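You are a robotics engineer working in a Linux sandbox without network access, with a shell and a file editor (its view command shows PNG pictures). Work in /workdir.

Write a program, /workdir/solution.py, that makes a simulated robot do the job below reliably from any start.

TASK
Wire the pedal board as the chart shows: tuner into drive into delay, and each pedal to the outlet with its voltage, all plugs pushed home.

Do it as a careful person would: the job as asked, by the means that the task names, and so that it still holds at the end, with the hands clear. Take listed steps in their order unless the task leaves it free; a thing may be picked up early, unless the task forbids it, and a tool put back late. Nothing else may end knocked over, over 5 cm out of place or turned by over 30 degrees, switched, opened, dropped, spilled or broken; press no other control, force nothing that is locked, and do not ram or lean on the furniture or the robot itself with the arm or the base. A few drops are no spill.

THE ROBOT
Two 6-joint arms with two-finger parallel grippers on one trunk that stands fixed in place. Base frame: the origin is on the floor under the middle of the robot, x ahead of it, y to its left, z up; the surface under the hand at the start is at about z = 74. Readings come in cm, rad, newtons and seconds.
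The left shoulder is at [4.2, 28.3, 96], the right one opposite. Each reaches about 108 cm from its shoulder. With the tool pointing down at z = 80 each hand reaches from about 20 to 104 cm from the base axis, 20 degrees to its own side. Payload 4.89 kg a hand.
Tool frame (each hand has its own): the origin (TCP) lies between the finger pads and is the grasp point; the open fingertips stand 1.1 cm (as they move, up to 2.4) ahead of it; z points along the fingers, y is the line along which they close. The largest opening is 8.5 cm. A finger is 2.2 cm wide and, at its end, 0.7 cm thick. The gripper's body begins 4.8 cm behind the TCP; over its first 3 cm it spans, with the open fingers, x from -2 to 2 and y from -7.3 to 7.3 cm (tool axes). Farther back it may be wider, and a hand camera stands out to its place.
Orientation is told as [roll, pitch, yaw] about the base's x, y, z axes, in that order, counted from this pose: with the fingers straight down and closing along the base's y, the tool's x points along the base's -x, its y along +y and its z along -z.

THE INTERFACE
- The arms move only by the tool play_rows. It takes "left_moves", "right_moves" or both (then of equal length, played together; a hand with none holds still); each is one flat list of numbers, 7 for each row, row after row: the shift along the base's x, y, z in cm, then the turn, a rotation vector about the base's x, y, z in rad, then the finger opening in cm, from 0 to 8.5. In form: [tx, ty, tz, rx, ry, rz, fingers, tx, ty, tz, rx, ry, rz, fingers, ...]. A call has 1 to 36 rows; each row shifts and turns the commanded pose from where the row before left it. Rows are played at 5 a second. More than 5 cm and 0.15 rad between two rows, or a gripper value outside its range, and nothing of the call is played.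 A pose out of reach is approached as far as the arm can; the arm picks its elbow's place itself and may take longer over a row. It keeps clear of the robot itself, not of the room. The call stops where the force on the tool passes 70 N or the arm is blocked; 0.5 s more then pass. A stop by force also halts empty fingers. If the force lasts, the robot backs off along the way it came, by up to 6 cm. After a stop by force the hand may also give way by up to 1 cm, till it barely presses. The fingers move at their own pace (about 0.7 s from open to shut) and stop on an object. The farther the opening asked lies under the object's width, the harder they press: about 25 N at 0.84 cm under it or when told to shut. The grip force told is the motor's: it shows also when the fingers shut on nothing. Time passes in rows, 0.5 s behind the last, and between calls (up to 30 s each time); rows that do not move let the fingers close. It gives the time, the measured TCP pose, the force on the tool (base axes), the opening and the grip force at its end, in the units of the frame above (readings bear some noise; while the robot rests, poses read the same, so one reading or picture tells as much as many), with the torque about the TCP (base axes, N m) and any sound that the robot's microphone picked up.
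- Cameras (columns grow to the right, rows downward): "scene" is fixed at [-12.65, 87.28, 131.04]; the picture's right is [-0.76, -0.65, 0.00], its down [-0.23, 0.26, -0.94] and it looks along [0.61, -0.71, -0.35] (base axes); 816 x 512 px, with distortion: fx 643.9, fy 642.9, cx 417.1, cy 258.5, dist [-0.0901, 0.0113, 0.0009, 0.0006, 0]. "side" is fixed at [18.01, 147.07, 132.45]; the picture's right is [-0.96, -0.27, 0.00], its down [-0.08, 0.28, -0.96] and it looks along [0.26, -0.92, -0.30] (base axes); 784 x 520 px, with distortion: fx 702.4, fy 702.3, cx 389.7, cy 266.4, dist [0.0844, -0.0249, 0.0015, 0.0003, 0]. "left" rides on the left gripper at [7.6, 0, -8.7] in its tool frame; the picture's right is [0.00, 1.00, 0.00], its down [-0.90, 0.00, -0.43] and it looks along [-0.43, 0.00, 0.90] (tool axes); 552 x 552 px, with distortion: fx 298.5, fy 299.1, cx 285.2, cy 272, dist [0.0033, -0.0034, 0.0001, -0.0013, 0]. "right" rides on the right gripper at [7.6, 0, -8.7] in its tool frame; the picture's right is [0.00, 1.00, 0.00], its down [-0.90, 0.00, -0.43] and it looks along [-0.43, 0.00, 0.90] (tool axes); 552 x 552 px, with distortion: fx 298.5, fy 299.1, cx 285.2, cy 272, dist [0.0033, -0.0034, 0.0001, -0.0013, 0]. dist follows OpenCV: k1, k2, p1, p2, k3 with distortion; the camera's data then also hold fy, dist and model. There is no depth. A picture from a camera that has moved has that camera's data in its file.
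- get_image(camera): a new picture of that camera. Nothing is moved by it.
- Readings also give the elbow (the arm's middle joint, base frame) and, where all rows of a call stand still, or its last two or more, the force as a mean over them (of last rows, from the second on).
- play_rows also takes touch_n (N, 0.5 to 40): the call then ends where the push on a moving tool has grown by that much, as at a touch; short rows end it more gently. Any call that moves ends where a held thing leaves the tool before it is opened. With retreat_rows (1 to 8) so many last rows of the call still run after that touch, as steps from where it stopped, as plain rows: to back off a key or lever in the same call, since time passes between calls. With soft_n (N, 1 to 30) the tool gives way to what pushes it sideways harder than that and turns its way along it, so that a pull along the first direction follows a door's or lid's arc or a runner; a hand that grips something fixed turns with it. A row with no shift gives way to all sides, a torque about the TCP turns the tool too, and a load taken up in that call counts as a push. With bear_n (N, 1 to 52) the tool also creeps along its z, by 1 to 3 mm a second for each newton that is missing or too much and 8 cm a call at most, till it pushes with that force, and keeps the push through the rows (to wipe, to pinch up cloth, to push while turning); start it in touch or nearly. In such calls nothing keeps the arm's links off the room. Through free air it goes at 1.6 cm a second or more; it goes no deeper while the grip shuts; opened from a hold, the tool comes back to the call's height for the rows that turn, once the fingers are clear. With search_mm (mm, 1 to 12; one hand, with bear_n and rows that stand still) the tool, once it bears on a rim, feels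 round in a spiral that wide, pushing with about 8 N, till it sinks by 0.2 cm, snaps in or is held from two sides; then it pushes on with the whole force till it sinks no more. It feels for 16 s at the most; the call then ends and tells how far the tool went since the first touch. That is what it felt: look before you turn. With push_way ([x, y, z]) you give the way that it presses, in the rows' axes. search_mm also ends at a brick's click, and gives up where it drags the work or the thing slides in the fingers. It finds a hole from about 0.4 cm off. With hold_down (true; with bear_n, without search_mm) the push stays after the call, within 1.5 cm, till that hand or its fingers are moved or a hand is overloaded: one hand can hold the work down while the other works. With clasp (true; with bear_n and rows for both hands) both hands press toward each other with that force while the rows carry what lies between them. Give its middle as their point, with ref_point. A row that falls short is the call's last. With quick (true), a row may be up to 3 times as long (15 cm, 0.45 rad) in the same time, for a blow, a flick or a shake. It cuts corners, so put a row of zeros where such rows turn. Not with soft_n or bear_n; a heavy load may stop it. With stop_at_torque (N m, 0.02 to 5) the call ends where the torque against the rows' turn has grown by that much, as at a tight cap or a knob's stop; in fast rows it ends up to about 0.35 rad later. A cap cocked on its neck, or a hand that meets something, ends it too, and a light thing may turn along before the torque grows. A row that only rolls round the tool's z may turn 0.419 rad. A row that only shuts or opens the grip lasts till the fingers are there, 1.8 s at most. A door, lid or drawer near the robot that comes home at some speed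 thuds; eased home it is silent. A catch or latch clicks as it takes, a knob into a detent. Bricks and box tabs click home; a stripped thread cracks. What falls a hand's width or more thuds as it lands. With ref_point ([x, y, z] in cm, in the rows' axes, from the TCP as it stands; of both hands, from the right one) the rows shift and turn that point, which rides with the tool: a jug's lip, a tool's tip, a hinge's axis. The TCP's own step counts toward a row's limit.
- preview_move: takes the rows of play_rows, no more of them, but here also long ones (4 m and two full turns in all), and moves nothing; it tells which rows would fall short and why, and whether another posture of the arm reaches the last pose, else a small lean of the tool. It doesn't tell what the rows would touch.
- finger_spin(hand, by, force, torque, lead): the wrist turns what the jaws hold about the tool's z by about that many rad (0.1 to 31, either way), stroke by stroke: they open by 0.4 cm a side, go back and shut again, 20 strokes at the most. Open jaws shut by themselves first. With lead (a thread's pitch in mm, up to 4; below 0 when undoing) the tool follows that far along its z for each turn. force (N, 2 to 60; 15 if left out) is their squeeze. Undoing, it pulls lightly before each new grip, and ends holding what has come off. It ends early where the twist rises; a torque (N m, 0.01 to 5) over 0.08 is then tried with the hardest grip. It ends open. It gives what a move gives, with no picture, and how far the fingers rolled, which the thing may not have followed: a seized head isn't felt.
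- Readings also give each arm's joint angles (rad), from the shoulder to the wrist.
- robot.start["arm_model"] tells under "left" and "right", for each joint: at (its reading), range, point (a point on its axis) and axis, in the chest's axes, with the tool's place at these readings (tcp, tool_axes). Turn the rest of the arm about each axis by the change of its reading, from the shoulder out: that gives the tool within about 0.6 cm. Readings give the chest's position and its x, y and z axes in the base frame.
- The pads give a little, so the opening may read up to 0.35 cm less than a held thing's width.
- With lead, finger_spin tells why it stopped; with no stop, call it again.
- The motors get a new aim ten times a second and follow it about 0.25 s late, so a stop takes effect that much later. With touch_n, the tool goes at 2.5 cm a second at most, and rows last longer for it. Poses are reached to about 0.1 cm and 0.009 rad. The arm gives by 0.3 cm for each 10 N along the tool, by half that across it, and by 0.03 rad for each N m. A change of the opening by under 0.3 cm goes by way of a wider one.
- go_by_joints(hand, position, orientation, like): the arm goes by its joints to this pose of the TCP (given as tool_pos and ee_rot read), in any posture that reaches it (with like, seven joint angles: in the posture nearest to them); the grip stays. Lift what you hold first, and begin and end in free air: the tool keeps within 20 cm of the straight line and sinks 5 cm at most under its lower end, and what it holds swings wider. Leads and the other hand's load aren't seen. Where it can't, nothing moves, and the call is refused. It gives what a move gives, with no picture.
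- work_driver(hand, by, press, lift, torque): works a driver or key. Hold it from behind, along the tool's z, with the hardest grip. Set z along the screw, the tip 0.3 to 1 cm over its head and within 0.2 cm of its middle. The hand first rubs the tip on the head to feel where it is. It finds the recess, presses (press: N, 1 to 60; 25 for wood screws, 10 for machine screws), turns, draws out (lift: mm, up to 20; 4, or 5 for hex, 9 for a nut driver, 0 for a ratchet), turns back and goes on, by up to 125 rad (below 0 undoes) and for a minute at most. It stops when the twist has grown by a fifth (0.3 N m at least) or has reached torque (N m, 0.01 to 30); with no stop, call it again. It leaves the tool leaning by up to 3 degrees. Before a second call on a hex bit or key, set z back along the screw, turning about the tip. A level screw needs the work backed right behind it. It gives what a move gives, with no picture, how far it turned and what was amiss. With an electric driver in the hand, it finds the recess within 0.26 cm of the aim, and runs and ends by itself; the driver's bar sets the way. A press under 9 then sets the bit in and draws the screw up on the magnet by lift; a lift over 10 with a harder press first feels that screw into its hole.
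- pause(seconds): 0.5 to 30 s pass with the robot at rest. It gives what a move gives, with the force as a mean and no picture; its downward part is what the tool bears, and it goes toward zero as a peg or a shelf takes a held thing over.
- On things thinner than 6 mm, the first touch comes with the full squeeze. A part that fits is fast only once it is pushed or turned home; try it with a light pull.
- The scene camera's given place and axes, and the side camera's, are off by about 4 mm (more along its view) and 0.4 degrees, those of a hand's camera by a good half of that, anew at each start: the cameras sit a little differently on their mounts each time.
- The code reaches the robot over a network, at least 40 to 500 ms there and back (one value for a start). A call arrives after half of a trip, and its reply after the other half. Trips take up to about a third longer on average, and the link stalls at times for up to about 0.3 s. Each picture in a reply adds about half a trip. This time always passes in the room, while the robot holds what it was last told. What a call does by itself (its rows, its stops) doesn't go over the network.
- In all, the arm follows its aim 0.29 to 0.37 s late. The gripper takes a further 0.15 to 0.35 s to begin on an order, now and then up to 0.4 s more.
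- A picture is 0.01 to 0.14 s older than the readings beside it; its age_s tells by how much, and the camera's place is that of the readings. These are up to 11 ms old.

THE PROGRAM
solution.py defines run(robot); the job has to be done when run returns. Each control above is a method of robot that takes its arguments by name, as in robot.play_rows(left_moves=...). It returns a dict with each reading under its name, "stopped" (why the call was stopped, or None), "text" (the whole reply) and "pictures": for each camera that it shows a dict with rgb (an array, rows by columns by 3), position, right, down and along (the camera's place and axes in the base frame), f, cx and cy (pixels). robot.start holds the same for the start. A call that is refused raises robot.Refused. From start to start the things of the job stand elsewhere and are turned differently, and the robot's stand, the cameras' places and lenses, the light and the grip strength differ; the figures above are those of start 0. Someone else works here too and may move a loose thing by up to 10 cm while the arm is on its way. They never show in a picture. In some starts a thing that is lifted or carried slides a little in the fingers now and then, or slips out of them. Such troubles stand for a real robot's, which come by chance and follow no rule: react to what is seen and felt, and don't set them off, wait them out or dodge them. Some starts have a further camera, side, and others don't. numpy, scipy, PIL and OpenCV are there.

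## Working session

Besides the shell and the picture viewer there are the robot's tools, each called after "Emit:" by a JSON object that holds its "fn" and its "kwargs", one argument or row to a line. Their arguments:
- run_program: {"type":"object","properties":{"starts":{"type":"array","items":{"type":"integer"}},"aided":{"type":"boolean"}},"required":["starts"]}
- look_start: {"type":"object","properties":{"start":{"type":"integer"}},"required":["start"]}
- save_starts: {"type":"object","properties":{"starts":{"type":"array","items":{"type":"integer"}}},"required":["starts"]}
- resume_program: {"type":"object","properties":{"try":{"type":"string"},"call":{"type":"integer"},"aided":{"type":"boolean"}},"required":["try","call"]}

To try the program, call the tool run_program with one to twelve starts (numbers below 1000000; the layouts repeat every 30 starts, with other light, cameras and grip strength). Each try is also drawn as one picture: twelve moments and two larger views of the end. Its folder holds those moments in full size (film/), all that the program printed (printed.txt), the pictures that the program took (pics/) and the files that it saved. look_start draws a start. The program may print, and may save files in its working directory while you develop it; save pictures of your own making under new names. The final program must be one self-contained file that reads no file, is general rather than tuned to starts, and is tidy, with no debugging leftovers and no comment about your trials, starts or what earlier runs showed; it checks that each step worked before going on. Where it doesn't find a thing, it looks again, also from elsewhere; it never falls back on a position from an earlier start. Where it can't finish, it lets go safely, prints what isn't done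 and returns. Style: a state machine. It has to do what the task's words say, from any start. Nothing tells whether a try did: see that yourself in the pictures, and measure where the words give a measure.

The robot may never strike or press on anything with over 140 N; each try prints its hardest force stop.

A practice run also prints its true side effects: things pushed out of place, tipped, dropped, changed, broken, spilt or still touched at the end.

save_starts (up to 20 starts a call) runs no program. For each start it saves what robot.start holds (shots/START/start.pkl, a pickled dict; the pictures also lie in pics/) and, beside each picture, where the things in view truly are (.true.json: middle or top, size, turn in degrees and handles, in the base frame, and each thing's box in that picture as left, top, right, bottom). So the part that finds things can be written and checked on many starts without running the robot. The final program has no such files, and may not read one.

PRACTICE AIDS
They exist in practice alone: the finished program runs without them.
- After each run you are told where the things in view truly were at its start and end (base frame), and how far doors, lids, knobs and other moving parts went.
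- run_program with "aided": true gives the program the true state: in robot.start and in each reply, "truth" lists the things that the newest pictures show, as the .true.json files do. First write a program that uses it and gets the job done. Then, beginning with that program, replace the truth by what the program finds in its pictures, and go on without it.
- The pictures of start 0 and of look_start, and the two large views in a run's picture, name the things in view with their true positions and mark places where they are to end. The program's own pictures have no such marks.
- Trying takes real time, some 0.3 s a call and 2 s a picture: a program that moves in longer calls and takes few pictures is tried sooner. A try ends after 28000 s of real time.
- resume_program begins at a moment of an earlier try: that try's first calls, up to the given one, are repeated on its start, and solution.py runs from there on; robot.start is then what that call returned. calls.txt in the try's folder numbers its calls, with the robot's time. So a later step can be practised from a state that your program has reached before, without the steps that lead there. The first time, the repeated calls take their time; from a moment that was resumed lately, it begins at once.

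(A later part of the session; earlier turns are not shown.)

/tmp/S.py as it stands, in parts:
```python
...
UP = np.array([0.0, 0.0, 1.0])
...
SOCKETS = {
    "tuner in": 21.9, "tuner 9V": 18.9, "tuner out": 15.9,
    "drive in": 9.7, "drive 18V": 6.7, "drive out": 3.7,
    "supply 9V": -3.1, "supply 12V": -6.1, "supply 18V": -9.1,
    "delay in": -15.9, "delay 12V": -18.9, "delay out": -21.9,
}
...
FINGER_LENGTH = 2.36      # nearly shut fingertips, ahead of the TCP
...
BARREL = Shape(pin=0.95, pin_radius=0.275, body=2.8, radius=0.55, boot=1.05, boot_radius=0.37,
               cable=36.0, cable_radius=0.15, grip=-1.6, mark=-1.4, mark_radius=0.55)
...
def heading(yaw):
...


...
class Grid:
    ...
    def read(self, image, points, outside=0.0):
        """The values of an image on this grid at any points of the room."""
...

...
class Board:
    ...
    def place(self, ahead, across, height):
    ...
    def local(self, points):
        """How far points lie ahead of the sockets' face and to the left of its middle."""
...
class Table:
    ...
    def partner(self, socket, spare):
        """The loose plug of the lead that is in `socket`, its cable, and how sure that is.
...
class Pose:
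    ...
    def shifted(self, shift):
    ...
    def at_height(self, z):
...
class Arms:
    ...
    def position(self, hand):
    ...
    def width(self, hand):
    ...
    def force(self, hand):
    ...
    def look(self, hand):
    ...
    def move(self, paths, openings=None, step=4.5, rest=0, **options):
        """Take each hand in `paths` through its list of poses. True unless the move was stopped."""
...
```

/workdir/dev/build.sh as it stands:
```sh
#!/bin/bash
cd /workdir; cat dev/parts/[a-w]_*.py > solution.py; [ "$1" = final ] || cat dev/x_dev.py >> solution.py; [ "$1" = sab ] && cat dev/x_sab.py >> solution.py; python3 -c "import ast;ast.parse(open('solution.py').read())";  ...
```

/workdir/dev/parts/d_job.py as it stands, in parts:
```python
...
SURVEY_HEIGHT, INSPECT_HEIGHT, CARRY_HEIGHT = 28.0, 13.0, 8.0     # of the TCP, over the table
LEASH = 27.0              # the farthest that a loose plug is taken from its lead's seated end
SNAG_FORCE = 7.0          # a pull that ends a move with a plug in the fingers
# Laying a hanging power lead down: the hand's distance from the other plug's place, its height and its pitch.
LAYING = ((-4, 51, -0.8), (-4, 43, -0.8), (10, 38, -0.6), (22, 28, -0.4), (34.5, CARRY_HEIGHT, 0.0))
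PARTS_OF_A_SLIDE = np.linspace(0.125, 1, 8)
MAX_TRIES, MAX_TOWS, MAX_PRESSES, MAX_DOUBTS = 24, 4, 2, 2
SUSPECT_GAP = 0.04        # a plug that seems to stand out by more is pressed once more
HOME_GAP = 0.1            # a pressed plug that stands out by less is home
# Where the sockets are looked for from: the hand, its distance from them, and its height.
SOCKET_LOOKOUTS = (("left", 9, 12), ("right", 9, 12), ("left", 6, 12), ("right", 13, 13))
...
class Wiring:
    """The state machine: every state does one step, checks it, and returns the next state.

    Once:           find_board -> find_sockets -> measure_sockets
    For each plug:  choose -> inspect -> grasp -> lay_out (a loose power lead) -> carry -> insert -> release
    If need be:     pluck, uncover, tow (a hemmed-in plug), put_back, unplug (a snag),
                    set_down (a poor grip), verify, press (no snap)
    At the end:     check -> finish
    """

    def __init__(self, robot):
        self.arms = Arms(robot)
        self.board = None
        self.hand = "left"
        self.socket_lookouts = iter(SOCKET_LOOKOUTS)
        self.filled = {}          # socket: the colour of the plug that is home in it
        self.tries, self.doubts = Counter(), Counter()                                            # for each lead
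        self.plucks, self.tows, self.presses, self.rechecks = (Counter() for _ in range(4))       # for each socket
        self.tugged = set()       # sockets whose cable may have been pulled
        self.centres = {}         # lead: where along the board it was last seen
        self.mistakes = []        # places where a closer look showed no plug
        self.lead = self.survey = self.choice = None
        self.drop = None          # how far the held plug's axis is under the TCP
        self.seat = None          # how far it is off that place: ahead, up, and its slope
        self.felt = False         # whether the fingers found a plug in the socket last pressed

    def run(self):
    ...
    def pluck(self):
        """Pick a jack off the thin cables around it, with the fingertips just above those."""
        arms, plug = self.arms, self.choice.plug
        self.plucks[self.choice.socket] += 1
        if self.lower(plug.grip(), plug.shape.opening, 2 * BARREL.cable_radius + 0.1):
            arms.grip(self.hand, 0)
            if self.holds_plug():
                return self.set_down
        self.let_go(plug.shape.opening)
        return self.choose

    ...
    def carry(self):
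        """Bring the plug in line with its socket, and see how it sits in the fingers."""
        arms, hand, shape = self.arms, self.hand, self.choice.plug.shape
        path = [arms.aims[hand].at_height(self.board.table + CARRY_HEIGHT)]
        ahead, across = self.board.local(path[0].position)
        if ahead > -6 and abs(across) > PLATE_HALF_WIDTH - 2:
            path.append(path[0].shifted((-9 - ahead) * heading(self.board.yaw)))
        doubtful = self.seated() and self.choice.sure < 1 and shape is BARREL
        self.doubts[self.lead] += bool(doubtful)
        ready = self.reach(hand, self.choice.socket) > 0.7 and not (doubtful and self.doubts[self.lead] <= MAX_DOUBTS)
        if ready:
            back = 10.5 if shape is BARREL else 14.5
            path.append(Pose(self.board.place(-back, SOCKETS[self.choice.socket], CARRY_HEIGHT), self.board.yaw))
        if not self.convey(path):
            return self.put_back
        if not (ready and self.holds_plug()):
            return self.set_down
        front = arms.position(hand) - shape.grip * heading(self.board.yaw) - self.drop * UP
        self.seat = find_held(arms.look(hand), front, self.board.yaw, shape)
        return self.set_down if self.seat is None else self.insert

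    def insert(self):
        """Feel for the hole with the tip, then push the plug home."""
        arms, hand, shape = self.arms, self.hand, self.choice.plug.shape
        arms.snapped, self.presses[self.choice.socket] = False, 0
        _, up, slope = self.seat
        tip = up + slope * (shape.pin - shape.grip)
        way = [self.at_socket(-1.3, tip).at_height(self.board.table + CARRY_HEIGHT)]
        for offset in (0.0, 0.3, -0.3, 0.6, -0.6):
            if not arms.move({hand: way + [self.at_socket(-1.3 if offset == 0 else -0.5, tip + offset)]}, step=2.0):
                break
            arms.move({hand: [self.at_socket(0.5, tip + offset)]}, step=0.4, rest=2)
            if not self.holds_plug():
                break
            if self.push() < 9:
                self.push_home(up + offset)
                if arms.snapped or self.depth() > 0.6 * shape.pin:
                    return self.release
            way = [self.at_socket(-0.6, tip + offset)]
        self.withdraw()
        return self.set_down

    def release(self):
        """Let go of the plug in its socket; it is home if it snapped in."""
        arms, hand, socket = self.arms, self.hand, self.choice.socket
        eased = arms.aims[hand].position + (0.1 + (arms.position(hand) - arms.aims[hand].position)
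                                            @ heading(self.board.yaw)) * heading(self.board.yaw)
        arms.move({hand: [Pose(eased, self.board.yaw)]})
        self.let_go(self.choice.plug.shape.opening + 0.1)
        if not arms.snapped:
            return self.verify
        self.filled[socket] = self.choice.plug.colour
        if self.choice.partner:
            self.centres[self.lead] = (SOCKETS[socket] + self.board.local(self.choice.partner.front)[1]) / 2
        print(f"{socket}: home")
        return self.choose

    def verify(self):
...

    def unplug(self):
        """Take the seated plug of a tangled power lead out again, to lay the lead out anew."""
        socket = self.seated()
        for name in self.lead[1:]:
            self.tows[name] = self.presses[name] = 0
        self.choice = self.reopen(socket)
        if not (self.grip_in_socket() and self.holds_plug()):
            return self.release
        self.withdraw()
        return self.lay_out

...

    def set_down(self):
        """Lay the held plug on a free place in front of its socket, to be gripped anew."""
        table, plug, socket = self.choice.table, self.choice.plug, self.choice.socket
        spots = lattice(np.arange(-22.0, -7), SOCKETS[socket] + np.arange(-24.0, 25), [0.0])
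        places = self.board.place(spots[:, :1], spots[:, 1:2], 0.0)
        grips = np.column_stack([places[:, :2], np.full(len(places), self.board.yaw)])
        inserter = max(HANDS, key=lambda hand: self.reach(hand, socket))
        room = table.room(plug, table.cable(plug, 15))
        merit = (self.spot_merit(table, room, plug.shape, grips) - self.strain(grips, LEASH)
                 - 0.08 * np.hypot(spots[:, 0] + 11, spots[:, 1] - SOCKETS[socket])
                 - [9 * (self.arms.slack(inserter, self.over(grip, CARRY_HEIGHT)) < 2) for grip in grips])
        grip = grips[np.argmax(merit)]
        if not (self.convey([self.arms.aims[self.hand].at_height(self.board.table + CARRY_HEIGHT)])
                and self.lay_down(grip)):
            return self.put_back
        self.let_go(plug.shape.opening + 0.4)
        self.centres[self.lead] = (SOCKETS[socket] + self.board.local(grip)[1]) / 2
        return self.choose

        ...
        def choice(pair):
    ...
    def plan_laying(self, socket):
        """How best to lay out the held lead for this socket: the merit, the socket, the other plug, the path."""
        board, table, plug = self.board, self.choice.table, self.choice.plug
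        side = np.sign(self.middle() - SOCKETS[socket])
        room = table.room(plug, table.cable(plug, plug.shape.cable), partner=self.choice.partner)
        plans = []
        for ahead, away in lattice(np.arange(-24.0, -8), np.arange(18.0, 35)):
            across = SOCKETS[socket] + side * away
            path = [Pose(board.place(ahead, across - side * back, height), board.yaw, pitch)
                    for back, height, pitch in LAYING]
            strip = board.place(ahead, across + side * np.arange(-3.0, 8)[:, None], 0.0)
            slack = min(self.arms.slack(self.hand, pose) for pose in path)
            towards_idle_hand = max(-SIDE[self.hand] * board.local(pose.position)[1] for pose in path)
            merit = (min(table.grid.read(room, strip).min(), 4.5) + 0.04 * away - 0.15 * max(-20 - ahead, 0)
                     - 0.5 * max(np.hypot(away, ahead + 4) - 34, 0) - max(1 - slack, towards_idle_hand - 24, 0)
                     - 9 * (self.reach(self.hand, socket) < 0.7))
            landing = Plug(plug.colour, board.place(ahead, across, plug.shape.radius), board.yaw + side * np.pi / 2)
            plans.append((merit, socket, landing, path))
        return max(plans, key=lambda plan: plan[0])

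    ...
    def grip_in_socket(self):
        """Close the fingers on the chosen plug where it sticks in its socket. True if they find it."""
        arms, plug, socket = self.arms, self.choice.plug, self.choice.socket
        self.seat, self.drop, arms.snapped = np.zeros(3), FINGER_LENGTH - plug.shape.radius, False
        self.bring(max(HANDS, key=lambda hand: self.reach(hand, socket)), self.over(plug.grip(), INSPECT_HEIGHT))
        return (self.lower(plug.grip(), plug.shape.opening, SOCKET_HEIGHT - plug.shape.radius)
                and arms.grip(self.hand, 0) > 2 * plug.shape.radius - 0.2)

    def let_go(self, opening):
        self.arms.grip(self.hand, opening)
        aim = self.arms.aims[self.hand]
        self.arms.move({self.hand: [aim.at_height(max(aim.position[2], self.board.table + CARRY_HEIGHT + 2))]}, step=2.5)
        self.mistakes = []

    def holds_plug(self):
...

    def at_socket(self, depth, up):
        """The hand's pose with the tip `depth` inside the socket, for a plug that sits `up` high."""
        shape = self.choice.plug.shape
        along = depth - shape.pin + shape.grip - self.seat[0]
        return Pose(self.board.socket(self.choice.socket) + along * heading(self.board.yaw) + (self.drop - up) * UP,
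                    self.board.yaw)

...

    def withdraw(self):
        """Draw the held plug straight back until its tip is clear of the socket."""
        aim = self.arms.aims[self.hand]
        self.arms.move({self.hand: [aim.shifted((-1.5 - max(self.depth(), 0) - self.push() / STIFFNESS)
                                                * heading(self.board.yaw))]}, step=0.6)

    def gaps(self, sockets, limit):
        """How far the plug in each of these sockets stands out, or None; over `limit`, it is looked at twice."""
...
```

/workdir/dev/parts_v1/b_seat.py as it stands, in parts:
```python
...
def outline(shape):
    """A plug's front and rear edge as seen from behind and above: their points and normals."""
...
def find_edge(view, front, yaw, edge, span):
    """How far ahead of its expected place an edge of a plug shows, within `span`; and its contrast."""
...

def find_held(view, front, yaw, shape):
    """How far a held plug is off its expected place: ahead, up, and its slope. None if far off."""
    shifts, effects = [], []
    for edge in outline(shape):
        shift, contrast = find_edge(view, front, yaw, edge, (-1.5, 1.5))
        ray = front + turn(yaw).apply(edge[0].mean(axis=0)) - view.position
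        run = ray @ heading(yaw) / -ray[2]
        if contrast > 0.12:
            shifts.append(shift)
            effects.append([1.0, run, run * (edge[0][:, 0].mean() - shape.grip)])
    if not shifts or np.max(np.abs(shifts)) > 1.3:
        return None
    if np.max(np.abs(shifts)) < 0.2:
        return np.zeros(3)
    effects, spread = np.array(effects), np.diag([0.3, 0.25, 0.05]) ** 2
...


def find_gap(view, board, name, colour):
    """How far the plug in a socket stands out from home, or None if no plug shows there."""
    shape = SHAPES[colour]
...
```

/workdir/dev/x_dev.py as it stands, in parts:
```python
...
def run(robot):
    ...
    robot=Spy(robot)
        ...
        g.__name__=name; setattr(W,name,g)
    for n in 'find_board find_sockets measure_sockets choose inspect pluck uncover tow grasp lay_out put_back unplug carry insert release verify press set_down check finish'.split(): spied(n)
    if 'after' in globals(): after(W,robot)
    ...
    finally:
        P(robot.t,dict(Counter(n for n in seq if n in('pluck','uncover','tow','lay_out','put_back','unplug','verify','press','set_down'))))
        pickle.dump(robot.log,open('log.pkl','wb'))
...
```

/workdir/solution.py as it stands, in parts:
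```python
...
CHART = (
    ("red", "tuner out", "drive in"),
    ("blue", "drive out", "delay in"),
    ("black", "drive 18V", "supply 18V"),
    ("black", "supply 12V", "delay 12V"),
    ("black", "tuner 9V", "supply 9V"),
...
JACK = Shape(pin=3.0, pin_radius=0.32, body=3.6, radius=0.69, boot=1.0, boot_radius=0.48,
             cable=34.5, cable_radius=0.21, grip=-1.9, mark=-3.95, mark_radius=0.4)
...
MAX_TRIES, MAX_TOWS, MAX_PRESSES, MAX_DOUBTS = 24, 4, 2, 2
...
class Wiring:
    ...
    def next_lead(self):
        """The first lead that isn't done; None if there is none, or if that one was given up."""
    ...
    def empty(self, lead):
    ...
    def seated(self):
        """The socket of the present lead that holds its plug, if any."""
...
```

```bash
cd /workdir; sed -n 1,400p dev/parts/b_leads.py
```

```text
# ---------------------------------------------------------------------------------------------
# The leads
# ---------------------------------------------------------------------------------------------

@dataclass
class Plug:
    """A loose plug: the front of its body, and the way its tip points."""
    colour: str
    front: np.ndarray
    yaw: float
    score: float = 0.0

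    @property
    def shape(self):
        return SHAPES[self.colour]

    def at(self, along):
        return self.front + along * heading(self.yaw)

    def grip(self):
        """Where the fingers take it: x, y and yaw."""
        return np.array([*self.at(self.shape.grip)[:2], self.yaw])

    def distance(self, points):
        """How far points lie from the plug's axis, between its tip and the start of its cable."""
        offset = np.asarray(points)[..., :2] - self.front[:2]
        along = offset @ heading(self.yaw)[:2]
        return np.hypot(along - np.clip(along, self.shape.tail - 1.0, self.shape.pin), offset @ leftward(self.yaw)[:2])

    def towed(self, hold, moves):
        """Its grip after `moves` of a hold on its cable: if the cable is stiff, and if it trails."""
        lever = self.grip()[:2] - hold[:2]
        ends = hold[:2] + moves[:, :2]
        stiff = np.column_stack([laid_out(lever[None], moves + [*hold[:2], 0])[:, 0], moves[:, 2]])
        back = self.grip()[:2] - ends
        shortened = np.minimum(np.linalg.norm(lever) / np.maximum(np.linalg.norm(back, axis=1), 0.1), 1)
        trailing = np.column_stack([ends + shortened[:, None] * back,
                                    wrap(np.arctan2(back[:, 1], back[:, 0]) - np.arctan2(lever[1], lever[0]))])
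        limp = np.clip((np.linalg.norm(lever) - self.shape.grip + self.shape.tail - 2) / 5, 0, 1)
        return [np.column_stack([grips[:, :2], wrap(self.yaw + grips[:, 2])])
                for grips in (stiff + share * limp * (trailing - stiff) for share in (0.4, 1.0))]


# How plugs look from above: the shade, its weight, and where along and across the plug it shows.
LOOKS = {
    BARREL: (("own", 0.6, patch((-2.65, -0.15), (0.0, 0.4))),
             ("coloured", 0.35, patch((-2.65, -0.15), (0.0, 0.4))),
             ("own", 0.25, patch((-0.35, -0.15), (0.0, 0.4))),
             ("own", 0.2, patch((-4.8, -2.9), (0.0, 0.0))),
             ("own", -0.3, patch((-2.65, -0.15), (0.72, 0.92))),
             ("own", -0.35, patch((0.15, 1.35), (0.0, 0.4), 0.3)),
             ("own", -0.2, patch((-4.2, -3.0), (0.55, 0.55))),
             ("out of view", -0.8, patch((-3.5, 1.0), (0.0, 2.0), 0.7))),
    JACK: (("own", 0.45, patch((-4.1, -3.72), (0.0, 0.33), 0.12)),
           ("own", 0.3, patch((-6.4, -4.2), (0.0, 0.1))),
           ("own", -0.6, patch((-3.48, -2.9), (0.0, 0.33), 0.12)),
           ("own", -0.25, patch((-6.0, -4.7), (0.42, 0.62))),
           ("own", -0.2, patch((-4.3, -3.7), (0.65, 0.65))),
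           ("black", -0.3, patch((-3.4, -0.4), (0.0, 0.2))),
           ("steel", 0.3, patch((0.3, 2.7), (0.0, 0.2))),
           ("steel", -0.3, patch((0.3, 2.7), (0.5, 0.7))),
           ("out of view", -0.6, patch((-3.6, -1.0), (0.0, 0.4), 0.4))),
}


def shades_of(rgb, ground):
    """How black, red, blue or steel grey pixels are, against the colour of the table around them."""
    red, _, blue = np.moveaxis((rgb + 4) / (ground + 4.0), -1, 0)
    cool = (blue - red) / (blue + red)
    shades = {"red": ramp(-cool, 0.1, 0.3) * ramp(red, 0.4, 0.6),
              "blue": ramp(cool, 0.17, 0.33) * ramp(blue, 0.3, 0.5)}
    shades["coloured"] = cv2.dilate(np.maximum(shades["red"], shades["blue"]), np.ones((3, 3)))
    shades["black"] = ramp(1 - red + 1.5 * np.clip(cool, 0, 0.13), 0.33, 0.65) * (1 - shades["coloured"])
    shades["steel"] = ramp(cool, 0.01, 0.08) * (1 - np.maximum(shades["coloured"], shades["black"]))
    return shades


class Table:
    """A view laid flat on the table. `filled` gives the colour of the plug in each socket."""

    def __init__(self, view, board, filled, mistakes=()):
        self.view, self.board, self.filled = view, board, filled
        height = view.position[2] - board.table
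        ahead, across = board.local(view.position)
        self.grid = Grid(board.place(0, across, 0.6), board.yaw,
                         (ahead - 0.8 * height, min(ahead + 1.2 * height, PLATE_DEPTH)), (-height, height),
                         height / 360)
        points = self.grid.points
        in_view = view.sees(points)
        self.seen = in_view.copy()
        for level in (0.0, 0.5 * PEDAL_HEIGHT, PEDAL_HEIGHT):
            self.seen &= board.distance(points + (view.position - points) * level / height) > 0
        for name, colour in filled.items():
            shape = SHAPES[colour]
            ends = [self.apparent(board.socket(name) + along * heading(board.yaw)) for along in (0, shape.tail)]
            self.seen &= self.grid.drawn(ends, 1.3 * shape.radius + 0.15) == 0
        rgb = np.clip(view.sample(points), 0, 255)
        usual = np.percentile(rgb[self.seen], 70, axis=0)
        ground = cv2.medianBlur(np.uint8(np.where(self.seen[..., None], rgb, usual)),
                                int(2.5 / self.grid.step) * 2 + 1)
        self.shades = {name: shade * self.seen for name, shade in shades_of(rgb, ground).items()}
        self.shades["out of view"] = np.float32(~in_view)
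        red = cv2.GaussianBlur(np.where(self.seen, rgb[..., 0], ground[..., 0]), (0, 0), 0.05 / self.grid.step) + 4
        disc = cv2.getStructuringElement(cv2.MORPH_ELLIPSE, (int(0.5 / self.grid.step) * 2 + 1,) * 2)
        self.shades["thin"] = ramp(1 - red / cv2.morphologyEx(red, cv2.MORPH_CLOSE, disc), 0.2, 0.45)
        self.loose = {colour: [plug for plug in self.plugs(colour)
                               if all(np.linalg.norm(plug.at(plug.shape.mark) - place) > 1.5 for place in mistakes)]
                      for colour in SHAPES}

    def apparent(self, point):
        """Where on the grid a point above the table shows."""
        ray = point - self.view.position
        return self.view.position + ray * (self.grid.origin[2] - self.view.position[2]) / ray[2]

    def likeness(self, colour, poses):
        """How much the picture looks like a plug with its mark at each of `poses`."""
        shape = SHAPES[colour]
        return sum(weight * self.grid.read(self.shades[colour if shade == "own" else shade],
                                           laid_out(points - [shape.mark, 0], poses)).mean(axis=1)
                   for shade, weight, points in LOOKS[shape])

    def plugs(self, colour):
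        """The loose plugs of one colour, likeliest first."""
        shape = SHAPES[colour]
        stride = int(round(0.25 / self.grid.step))
        thick = cv2.GaussianBlur(self.shades[colour], (0, 0), 0.5 * shape.mark_radius / self.grid.step)
        thick[self.grid.ahead < -TABLE_FRONT] = 0
        spots = self.grid.points[::stride, ::stride][thick[::stride, ::stride] > 0.6][:, :2]
        poses = lattice(np.arange(len(spots)), np.arange(-np.pi, np.pi, np.pi / 16))
        poses = np.column_stack([spots[poses[:, 0].astype(int)], poses[:, 1]])
        scores = self.likeness(colour, poses)
        found = []
        while len(scores) and scores.max() > 0.45:
            plug = self.refined(colour, poses[np.argmax(scores)])
            apart = plug.distance(poses[:, :2]) > 0.7
            apart[np.argmax(scores)] = False
            poses, scores = poses[apart], scores[apart]
            if (plug.score > 0.58 and self.board.distance(plug.at(shape.pin - 0.4)) > 0
                    and all(other.distance(plug.at(shape.mark)) > 0.6 for other in found)):
                found.append(plug)
        return sorted(found, key=lambda plug: -plug.score)

    def refined(self, colour, pose):
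        """The plug that fits best near a pose: the place of its mark (x, y), and its yaw."""
        for size in (0.12, 0.06, 0.03):
            poses = pose + lattice(*[np.arange(-2, 3)] * 3) * size * [1, 1, 0.5]
            scores = self.likeness(colour, poses)
            pose = poses[np.argmax(scores)]
        shape = SHAPES[colour]
        front = np.array([*pose[:2], self.board.table + shape.radius]) - shape.mark * heading(pose[2])
        return Plug(colour, front, wrap(pose[2]), float(scores.max()))

    def evidence(self, colour):
        """How much each place speaks for a cable of this colour running through it, maybe hidden."""
        def blurred(image, size):
            return cv2.GaussianBlur(image, (0, 0), size / self.grid.step)

        own, other = self.shades[colour], self.shades["coloured" if colour == "black" else "black"]
        evidence = np.maximum(ramp(blurred(own, 0.07) - 0.5 * blurred(own, 0.6), 0.0, 0.6),
                              np.maximum(0.6 * other, 0.35 * ~self.seen))
        bare = ndimage.maximum_filter(evidence, int(0.35 / self.grid.step) * 2 + 1) < 0.2
        return np.float32(evidence - 1.5 * bare)

    def strands(self, colour, start, yaw, length):
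        """Follow a cable from `start`, keeping the many likeliest paths: smooth ones, and some with kinks.

        Returns, for each step of the way, the paths' ends (x, y, yaw, bend), their scores and
        the indices of the paths that they continue.
        """
        evidence = self.evidence(colour)
        ends, scores, steps = np.array([[*start[:2], yaw, 0.0]]), np.zeros(1), []
        for _ in range(int(length / TRACE_STEP)):
            ways = np.vstack([lattice(np.arange(len(ends)), [0.0, -0.04, 0.04, -0.12, 0.12], [0.0]),
                              lattice(np.arange(min(len(ends), 250)), [0.0], [-1.2, -0.8, -0.4, 0.4, 0.8, 1.2])])
            parents, change, kink = ways[:, 0].astype(int), ways[:, 1], ways[:, 2]
            bends = ends[parents, 3] + change
            yaws = ends[parents, 2] + bends + kink
            places = ends[parents, :2] + TRACE_STEP * np.column_stack([np.cos(yaws), np.sin(yaws)])
            scores = (scores[parents] + self.grid.read(evidence, places, 0.35)
                      - 12 * change ** 2 - 3 * bends ** 2 - 2.5 * (kink != 0) - 2 * np.abs(kink))
            order = np.argsort(-scores)
            cells = np.round(np.column_stack([places / 0.2, yaws / 0.1, bends / 0.08])).astype(np.int64)
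            _, first = np.unique(cells[order] @ [1 << 36, 1 << 24, 1 << 12, 1], return_index=True)
            keep = order[np.sort(first)[:1500]]
            ends, scores = np.column_stack([places, yaws, bends])[keep], scores[keep]
            steps.append((ends, scores, parents[keep]))
        return steps

    @staticmethod
    def strand(steps, index):
        """The points of the path that ends at `index` of the last of `steps`."""
        points = []
        for ends, _, parents in reversed(steps):
            points.append(ends[index, :3])
            index = parents[index]
        return np.array(points[::-1])

    def cable(self, plug, length):
        """The first stretch of a loose plug's cable, as rows of x, y and yaw."""
        return self.strand(self.strands(plug.colour, plug.at(plug.shape.tail), plug.yaw + np.pi, length), 0)

    def links(self, plug, others):
        """For each of `others`, how well the cable of `plug` runs into it at full length, and that path."""
        shape = plug.shape
        steps = self.strands(plug.colour, plug.at(shape.tail), plug.yaw + np.pi, shape.cable + 6)
        links = [(0.0, None)] * len(others)
        for count, (ends, scores, _) in enumerate(steps, 1):
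            for index, other in enumerate(others):
                arrived = ((np.linalg.norm(ends[:, :2] - other.at(shape.tail)[:2], axis=1) < 0.45)
                           & (np.abs(wrap(ends[:, 2] - other.yaw)) < 0.5))
                fits = arrived * (scores / count - 0.003 * (count * TRACE_STEP - shape.cable) ** 2)
                if fits.max() > links[index][0]:
                    links[index] = (fits.max(), self.strand(steps[:count], np.argmax(fits)))
        return links

    def pairings(self, ends):
        """All ways to pair the ends of leads, each with how well it fits; the best first."""
        if len(ends) < 2:
            return [(0.0, ())]
        fits = np.array([[fit for fit, _ in self.links(end, ends)] for end in ends])
        scores = np.minimum([end.score for end in ends], 0.9)
        worth = np.maximum(fits, fits.T) - 0.5 + 0.5 * (scores[:, None] + scores - 1.8)

        def ways(left):
            if len(left) < 2:
                yield 0.0, ()
                return
            yield from ways(left[1:])
            for other in left[1:]:
                if worth[left[0], other] > 0:
                    for total, pairs in ways([index for index in left[1:] if index != other]):
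                        yield total + worth[left[0], other], ((left[0], other), *pairs)

        return sorted(ways(list(range(len(ends)))), reverse=True)

    def far_end(self, plug):
        """Where the other plug of a lead must lie, by following the cable; with that cable, seen from there."""
        shape = plug.shape
        cable = backwards(self.cable(plug, shape.cable))
        yaw = wrap(cable[0, 2] + np.pi)
        front = np.array([*cable[0, :2], self.board.table + shape.radius]) - shape.tail * heading(yaw)
        return Plug(plug.colour, front, yaw), cable

    def partner(self, socket, spare):
        """The loose plug of the lead that is in `socket`, its cable, and how sure that is.

        `spare` is the number of unused leads of that colour. A plug that doesn't show has no score.
        """
        colour = self.filled[socket]
        shape, yaw = SHAPES[colour], self.board.yaw
        tail = self.apparent(self.board.socket(socket) + shape.tail * heading(yaw))
        seated = Plug(colour, tail - shape.tail * heading(yaw), yaw, 1.0)
        ends = [seated, *self.loose[colour][:7]]
        pairings = self.pairings(ends)
        totals = {}
        for total, pairs in pairings:
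            totals.setdefault(dict(pairs).get(0), total)
        (best, total), *rest = totals.items()
        if best is not None:
            (fit, path), (fit_back, path_back) = self.links(ends[best], [seated]) + self.links(seated, [ends[best]])
            sure = (total - rest[0][1]) / 0.12 + (not spare and ends[best].score > 0.8)
            return ends[best], path if fit > fit_back else backwards(path_back), max(sure, 0.2)
        pairs = pairings[0][1]
        lone = [end for index, end in enumerate(ends)
                if index and index not in sum(pairs, ()) and end.score > (0.8 if shape is BARREL else 0.6)
                and np.linalg.norm(end.at(shape.tail) - tail) < shape.cable]
        if lone and (not spare or len(lone) == 1 and len(pairs) >= spare):
            return lone[0], self.cable(lone[0], shape.cable), 1.0
        plug, cable = self.far_end(seated)
        return plug, cable, 0.1 * np.clip(self.grid.read(self.evidence(colour), cable).mean(), 0, 1)

    def leads(self, colour):
        """The loose leads of one colour as pairs of plugs, the left one first; one of them may not show."""
        plugs = self.loose[colour][:8]
        pairs = self.pairings(plugs)[0][1] if colour == "black" else [(0, 1)][:len(plugs) // 2]
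        leads = [[plugs[index] for index in pair] for pair in pairs]
        leads += [[plug, self.far_end(plug)[0]] for index, plug in enumerate(plugs)
                  if plug.score > 0.75 and index not in sum(pairs, ())]
        return [sorted(lead, key=lambda plug: -self.board.local(plug.front)[1]) for lead in leads]

    def crosser(self, plug):
        """The other loose plug whose cable soonest runs across this one, and that cable."""
        best = (22.0, None, None)
        for other in sum(self.loose.values(), []):
            if other.score > 0.75 and 0.6 < plug.distance(other.at(other.shape.mark)) < best[0]:
                cable = self.cable(other, other.shape.cable - 6)
                across = np.flatnonzero(plug.distance(cable) < plug.shape.radius + 0.3)
                if len(across) and TRACE_STEP * across[0] < best[0]:
                    best = (TRACE_STEP * across[0], other, cable)
        return best[1:]

    def centred(self, colour, cable):
        """A cable known from another view, moved sideways to where this one shows it."""
        offsets = np.arange(-0.8, 0.81, 0.05)
        places = laid_out(lattice([0.0], offsets), cable)
        shade = self.grid.read(cv2.GaussianBlur(self.shades[colour], (0, 0), 0.12 / self.grid.step), places)
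        best = np.argmax(shade - 0.2 * np.abs(offsets), axis=1)
        return np.column_stack([places[np.arange(len(cable)), best], cable[:, 2]])

    def room(self, plug, cable, *known, partner=None, thin=True):
        """How far each place is from anything but this plug, this stretch of its cable and its `partner`.

        Without `thin`, the thin black cables don't count.
        """
        shape, drawn = plug.shape, self.grid.drawn
        ends = [plug, partner] if partner else [plug]
        own = drawn([plug.at(shape.tail)[:2], *cable[:, :2]], shape.cable_radius + 0.4) > 0
        for end in ends:
            own |= drawn([end.at(shape.tail + 0.6), end.at(-0.3)], shape.radius + 0.3) > 0
            own |= drawn([end.front, end.at(shape.pin - 0.2)], shape.pin_radius + 0.35) > 0
        things = (self.shades["thin"] > 0.5) & ~own & thin
        for colour in ("red", "blue"):
            things |= (self.shades[colour] > 0.5) & ~(own & (colour == plug.colour))
        _, labels, stats, _ = cv2.connectedComponentsWithStats(np.uint8(things))
        things &= stats[labels, cv2.CC_STAT_AREA] * self.grid.step ** 2 > 0.15
        for other in [*known, *(other for plugs in self.loose.values() for other in plugs if other.score > 0.75)]:
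            if all(end.distance(other.at(other.shape.mark)) > 0.6 for end in ends):
                things |= drawn([other.at(0.5 - other.shape.body), other.at(-0.5)], other.shape.radius) > 0
                things |= drawn([other.front, other.at(other.shape.pin - 0.2)], other.shape.pin_radius) > 0
        return cv2.distanceTransform(np.uint8(self.seen & ~things), cv2.DIST_L2, 3) * self.grid.step

    def clearance(self, room, poses, opening, shape=None):
        """The room around fingers at `poses`, and around a plug between them; below 0, the overlap."""
        places = [patch((-FINGER_HALF_WIDTH, FINGER_HALF_WIDTH), (0.0, opening / 2 + FINGER_THICKNESS), 0.25)]
        if shape:
            places += [patch((-shape.body - 0.2, 0.0), (0.0, shape.radius + 0.45), 0.3) - [shape.grip, 0],
                       patch((0.0, shape.pin + 0.3), (0.0, shape.pin_radius + 0.5), 0.3) - [shape.grip, 0]]
        rooms = self.grid.read(room, laid_out(np.vstack(places), poses))
        return np.where(self.hand_fits(poses), rooms.min(axis=1) - 2 * np.mean(rooms < 0.05, axis=1), -5.0)

    def hand_fits(self, poses):
        """Whether the wider parts of a hand at table height keep off the pedals and seated plugs."""
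        fits = self.board.distance(laid_out(patch((-1.3, 1.3), (0.0, 4.0), 0.7), poses)).min(axis=1) > 0
        ahead, across = self.board.local(laid_out(patch((-1.3, 1.3), (0.0, 2.6), 0.5), poses))
        for name, colour in self.filled.items():
            shape = SHAPES[colour]
            fits &= ~((ahead > shape.tail) & (np.abs(across - SOCKETS[name]) < shape.radius)).any(axis=1)
        return fits

    def hold(self, colour, cable, room):
        """The first good place (x, y, yaw) along a cable for the fingers to pinch it, or None."""
        holds = np.column_stack([cable[:, :2], wrap(cable[:, 2] + np.pi)])
        holds[:, 2] = np.where(np.abs(holds[:, 2]) < 1.8, holds[:, 2], wrap(holds[:, 2] + np.pi))
        clearance = self.clearance(room, holds, CABLE_OPENING)
        usable = (clearance > -0.2) & (self.grid.read(ndimage.maximum_filter(self.shades[colour], 3), holds) > 0.5)
        merit = np.minimum(clearance, 0.4) + 3 * np.minimum(clearance, 0) - 0.02 * np.arange(len(holds))
        return holds[usable][np.argmax(merit[usable])] if usable.any() else None

    def can_grip(self, plug):
        return abs(plug.yaw) < WRIST_TURN and self.hand_fits(plug.grip()[None])[0]

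    def is_free(self, plug, thin=True):
        """Whether a plug can be gripped and lifted with nothing else in the fingers."""
        room = self.room(plug, self.cable(plug, 5), thin=thin)
        return self.can_grip(plug) and self.clearance(room, plug.grip()[None], plug.shape.opening, plug.shape)[0] > 0.05
```

```bash
cd /workdir; cp -r dev/parts dev/parts_v2; cat > /tmp/ed.py <<'E'
import re
def sub(path,old,new):
    s=open(path).read(); assert s.count(old)==1,(s.count(old),old); open(path,'w').write(s.replace(old,new))
J='/workdir/dev/parts/d_job.py'; S='/workdir/dev/parts/b_seat.py'
s=open(S).read(); a=s.index('def find_held'); b=s.index('def find_gap')
open(S,'w').write(s[:a]+'''def find_slip(view, front, yaw, shape):
    """How far a held plug sits ahead of its expected place, and by how much its two ends differ in that."""
    shifts = [find_edge(view, front, yaw, edge, (-1.5, 1.5))[0] for edge in outline(shape)]
    return np.mean(shifts), np.ptp(shifts)


'''+s[b:])
sub(J,'''SNAG_FORCE = 7.0          # a pull that ends a move with a plug in the fingers
# Laying a hanging power lead down: the hand's distance from the other plug's place, its height and its pitch.
LAYING = ((-4, 51, -0.8), (-4, 43, -0.8), (10, 38, -0.6), (22, 28, -0.4), (34.5, CARRY_HEIGHT, 0.0))
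''','''SNAG_FORCE = 7.0          # a pull that ends a move with a plug in the fingers
HOLDING_FORCE = 4.5       # a pull that a socket withstands once its plug is well in
SLIP = 0.35               # a plug that sits farther off its place in the fingers is gripped anew
AIM_OFFSETS = (0.0, 0.0, 0.25, -0.25)       # how much higher the tip is aimed with each new grip
# Laying a hanging power lead down: the hand's distance from the other plug's place, its height and its pitch.
LAYING = ((-6, 51, -0.8), (-6, 43, -0.8), (8, 38, -0.6), (20, 28, -0.4), (32.5, CARRY_HEIGHT, 0.0))
OVERHANG = 3.0            # how far behind the hand that other plug hangs
''')
sub(J,'''        self.plucks, self.tows, self.presses, self.rechecks = (Counter() for _ in range(4))       # for each socket
''','''        self.plucks, self.tows, self.regrips, self.presses, self.rechecks = (Counter() for _ in range(5))   # socket
''')
sub(J,'''        self.tries, self.doubts = Counter(), Counter()                                            # for each lead
        self.plucks, self.tows, self.regrips, self.presses, self.rechecks = (Counter() for _ in range(5))   # socket
''','''        # How often each remedy was used: for each lead, and for each socket.
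        self.tries, self.doubts = Counter(), Counter()
        self.plucks, self.tows, self.regrips, self.presses, self.rechecks = (Counter() for _ in range(5))
''')
sub(J,'''        self.seat = None          # how far it is off that place: ahead, up, and its slope
        self.felt = False         # whether the fingers found a plug in the socket last pressed
''','''        self.slip = 0.0           # how far it sits ahead of its usual place in the fingers
        self.fast = False         # whether the plug last pressed was held by its socket
''')
sub(J,'2 * BARREL.cable_radius + 0.1)','2 * BARREL.cable_radius)')
s=open(J).read(); a=s.index('        front = arms.position(hand) - shape.grip * heading(self.board.yaw) - self.drop * UP'); b=s.index('    def unplug(self)')
open(J,'w').write(s[:a]+'''        front = arms.position(hand) - shape.grip * heading(self.board.yaw) - self.drop * UP
        slip, skew = find_slip(arms.look(hand), front, self.board.yaw, shape)
        self.slip = np.clip(slip, -0.5, 0.5)
        return self.insert if max(abs(slip), skew) < SLIP * (1 + self.regrips[self.choice.socket]) else self.regrip

    def insert(self):
        """Feel for the hole with the tip, then push the plug home."""
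        arms, hand, socket = self.arms, self.hand, self.choice.socket
        arms.snapped, self.presses[socket] = False, 0
        self.drop += AIM_OFFSETS[self.regrips[socket] % len(AIM_OFFSETS)]
        before = self.at_socket(-1.3)
        if arms.move({hand: [before.at_height(self.board.table + CARRY_HEIGHT), before]}, step=2.0):
            arms.move({hand: [self.at_socket(0.5)]}, step=0.4, rest=2)
            if self.holds_plug() and self.push() < 9 and self.make_fast():
                return self.release
        self.withdraw()
        return self.regrip

    def release(self):
        """Let go of the plug in its socket; it is home if it snapped in."""
        socket = self.choice.socket
        self.ease(0.1)
        self.let_go(self.choice.plug.shape.opening + 0.1)
        if not self.arms.snapped:
            return self.verify
        self.filled[socket] = self.choice.plug.colour
        if self.choice.partner:
            self.centres[self.lead] = (SOCKETS[socket] + self.board.local(self.choice.partner.front)[1]) / 2
        print(f"{socket}: home")
        return self.choose

    def verify(self):
        """Look at a plug that gave no snap. It is home once it was pressed and shows no gap."""
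        plug, socket = self.choice.plug, self.choice.socket
        gap = self.gaps([socket], HOME_GAP)[socket]
        if self.presses[socket] and (self.fast if gap is None else gap < HOME_GAP):
            self.filled[socket] = plug.colour
            print(f"{socket}: home")
            return self.choose
        if self.presses[socket] and gap is None or self.tries[self.lead] >= MAX_TRIES:
            return self.choose
        plug.front = self.board.socket(socket) - max(gap or 0.0, 0.0) * heading(self.board.yaw)
        plug.yaw = self.board.yaw
        return self.press

    def press(self):
        """Grip a plug anew in its socket and push it home; take it out if it is loose or won't go home."""
        socket = self.choice.socket
        self.presses[socket] += 1
        self.tries[self.lead] += 1
        self.fast = self.grip_in_socket() and self.presses[socket] <= MAX_PRESSES and self.make_fast()
        if self.fast or not self.holds_plug():
            return self.release
        self.withdraw()
        return self.regrip

'''+s[b:])
sub(J,'''    def set_down(self):
''','''    def regrip(self):
        """The plug sits askew in the fingers, or didn't go in: count that, and put it down if it is still held."""
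        self.regrips[self.choice.socket] += 1
        return self.set_down if self.arms.width(self.hand) > 0.12 else self.put_back

    def set_down(self):
''')
sub(J,'''                    set_down (a poor grip), verify, press (no snap)''','''                    regrip, set_down (a poor grip), verify, press (no snap)''')
sub(J,'''np.arange(-24.0, -8), np.arange(18.0, 35)):''','''np.arange(-24.0, -10), np.arange(18.0, 33)):''')
sub(J,'''board.place(ahead, across - side * back, height)''','''board.place(ahead + OVERHANG, across - side * back, height)''')
sub(J,'''0.5 * max(np.hypot(away, ahead + 4) - 34, 0)''','''0.5 * max(np.hypot(away, ahead + 4) - 33, 0)''')
sub(J,'''        self.seat, self.drop, arms.snapped = np.zeros(3), FINGER_LENGTH - plug.shape.radius, False''','''        self.slip, self.drop, arms.snapped = 0.0, FINGER_LENGTH - plug.shape.radius, False''')
sub(J,'''        aim = self.arms.aims[self.hand]
        self.arms.move({self.hand: [aim.at_height(max(aim.position[2], self.board.table + CARRY_HEIGHT + 2))]}, step=2.5)
''','''        aim, clear = self.arms.aims[self.hand], self.board.table + CARRY_HEIGHT + 2
        self.arms.move({self.hand: [aim.at_height(max(aim.position[2], clear))]}, step=2.5)
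''')
s=open(J).read(); a=s.index('    def at_socket(self'); b=s.index('    def withdraw(self)')
open(J,'w').write(s[:a]+'''    def at_socket(self, depth):
        """The hand's pose with the held plug's tip `depth` inside the socket."""
        shape = self.choice.plug.shape
        along = depth - shape.pin + shape.grip - self.slip
        return Pose(self.board.socket(self.choice.socket) + along * heading(self.board.yaw) + self.drop * UP,
                    self.board.yaw)

    def depth(self):
        return (self.arms.position(self.hand) - self.at_socket(0.0).position) @ heading(self.board.yaw)

    def push(self):
        return -self.arms.force(self.hand) @ heading(self.board.yaw)

    def ease(self, lead):
        """Stop pushing: aim the hand `lead` beyond the place that it has got to."""
        aim, way = self.arms.aims[self.hand], heading(self.board.yaw)
        shift = (self.arms.position(self.hand) - aim.position) @ way + lead
        self.arms.move({self.hand: [Pose(aim.position + shift * way, self.board.yaw)]}, rest=2 * (lead < 0))

    def push_home(self):
        """Push until the plug snaps in or the force is well over what that takes."""
        arms, hand = self.arms, self.hand
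        arms.move({hand: [self.at_socket(self.choice.plug.shape.pin + 0.7)]}, step=0.35, rest=2, touch_n=22)
        for _ in range(4):
            if arms.snapped or self.push() > 25:
                break
            arms.move({hand: [arms.aims[hand].shifted(0.3 * heading(self.board.yaw))]}, rest=2)

    def make_fast(self):
        """Push the held plug home. True if it snaps in, or else if its socket holds it against a light pull."""
        self.push_home()
        if self.arms.snapped:
            return True
        self.ease(-0.4)
        if -self.push() < HOLDING_FORCE:
            return False
        self.push_home()
        return True

'''+s[b:])
E
python3 /tmp/ed.py; grep -n "seat\b\|felt" dev/parts/*.py dev/x_dev.py dev/tr.sh; awk 'length>120{print FILENAME": "FNR}' dev/parts/*.py
```

```text
dev/x_dev.py:26:            if name=='insert': info+=f" seat {np.round(W.seat,2)} drop {W.drop:.2f}"
dev/tr.sh:3:awk '/^   /{ if($2=="pic") printf " %s", $4; else if($0~/stopped/) printf " STOP"; if($0~/snap/) printf " snap"; else if ($0~/thud|click|crack/) printf " SOUND"; next} /^carry.*land/{printf " | carry%s",substr($0,index($0," land")); next} /^(carry|release|grasp|lay_out|pluck|set_down|put_back)/{printf " | %s",$1; next} /^(insert)/{printf " | insert%s",substr($0,index($0," seat")); next} /^(uncover|tow)/{printf " | %s",$1; next} /^inspect/{$2="";printf " | %s",$0; next} /^choose/{printf "\n%s",$0; next} {printf " | %s",$0}END{print ""}' /workdir/runs/$1/trace.txt | sed 's/seat \[0. 0. 0.\] //'
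```

```bash
cd /workdir; cat > /tmp/ed2.py <<'E'
exec(open('/tmp/ed.py').read().split("s=open(S)")[0])
sub(J,'''        """The plug sits askew in the fingers, or didn't go in: count that, and put it down if it is still held."""
        self.regrips[self.choice.socket] += 1
        return self.set_down if self.arms.width(self.hand) > 0.12 else self.put_back
''','''        """The plug sits askew in the fingers or didn't go in: it is to be tried again with a new grip."""
        self.regrips[self.choice.socket] += 1
        return self.set_down
''')
sub(J,"rest=2 * (lead < 0))","rest=2)")
D='/workdir/dev/x_dev.py'
sub(D,'''f" seat {np.round(W.seat,2)} drop {W.drop:.2f}"''','''f" seat {W.slip:.2f} drop {W.drop:.2f}"''')
sub(D,"verify press set_down check","verify press regrip set_down check")
sub(D,"'press','set_down')","'press','regrip','set_down')")
sub('/workdir/dev/tr.sh',"pluck|set_down|put_back","pluck|regrip|set_down|put_back")
E
python3 /tmp/ed2.py; cat > dev/x_sab.py <<'E'
def sabotage(W,robot):
    rng=np.random.default_rng(int(abs(robot.start['right_tool_pos'][0])*100))
    jack=['tilt','tiltblind','half','deaf','tiltblind','steal']; rng.shuffle(jack)
    black=['drophang','unplug','deaf','tiltblind','half','tug']; rng.shuffle(black)
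    names=[n for l in CHART for n in l[1:]]
    plan=dict(zip(names,jack[:4]+black)); A=W.arms; G=globals(); fs=find_slip
    def take(m,s=None):
        for s in ([s] if s else [W.choice.socket]):
            if plan.get(s)==m: plan[s]=None; robot.out.write(f'## SAB {m} {s}\n'); return True
    mf,rel,low,cho,con,grip=W.make_fast,W.release,W.lower,W.choose,W.convey,A.grip
    def make_fast():
        if take('half'):
            A.move({W.hand:[W.at_socket(W.choice.plug.shape.pin*0.62+0.05)]},step=0.35,rest=2,touch_n=5); return True
        if take('deaf'):
            L=A.listen; A.listen=lambda r:r; r=mf(); A.listen=L; return r
        return mf()
    def release():
        if take('steal'): W.withdraw(); A.move({W.hand:[A.aims[W.hand].shifted([-3,0,0])]},step=1); A.snapped=False
        if take('tug'): W.tugged.add(W.choice.socket)
        return rel()
    def lower(pose,opening,height):
        r=low(pose,opening,height)
        if robot.state=='grasp' and (W.choice.plug.shape is JACK or W.seated()):
            blind=take('tiltblind')
            if blind or take('tilt'):
                a=A.aims[W.hand]; p=rng.choice([0.28,0.28,-0.25]); robot.out.write(f'## pitch {p}\n')
                A.move({W.hand:[Pose(a.position+0.2*UP+np.sin(p)*1.7*heading(a.yaw),a.yaw,p)]},step=0.3,rest=1)
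                def g(h,o):
                    A.grip=grip; w=grip(h,o); A.move({h:[Pose(A.aims[h].position+2*UP,a.yaw,p),Pose(a.position+4*UP,a.yaw,0)]},step=1)
                    real=A.position; A.position=lambda hh:(setattr(A,'position',real),real(hh)-3.8*UP)[1]; return w
                A.grip=g
                if blind:
                    def once(*a): G['find_slip']=fs; robot.out.write(f'## hidden {np.round(fs(*a),2)}\n'); return 0.0,0.0
                    G['find_slip']=once
        return r
    def choose():
        lead=W.next_lead()
        if lead and lead[0]=='black' and len(W.empty(lead))==1 and (take('unplug',lead[1]) or take('unplug',lead[2])): W.tows[W.empty(lead)[0]]=MAX_TOWS
        return cho()
    def convey(path):
        if robot.state=='lay_out' and (take('drophang',W.lead[1]) or take('drophang',W.lead[2])):
            con(path[:2]); A.grip(W.hand,2.2); A.grip(W.hand,0); return False
        return con(path)
    W.make_fast,W.release,W.lower,W.choose,W.convey=make_fast,release,lower,choose,convey
E
dev/build.sh sab; python3 -m pyflakes solution.py 2>/dev/null | head
```

```text
1640 solution.py
```

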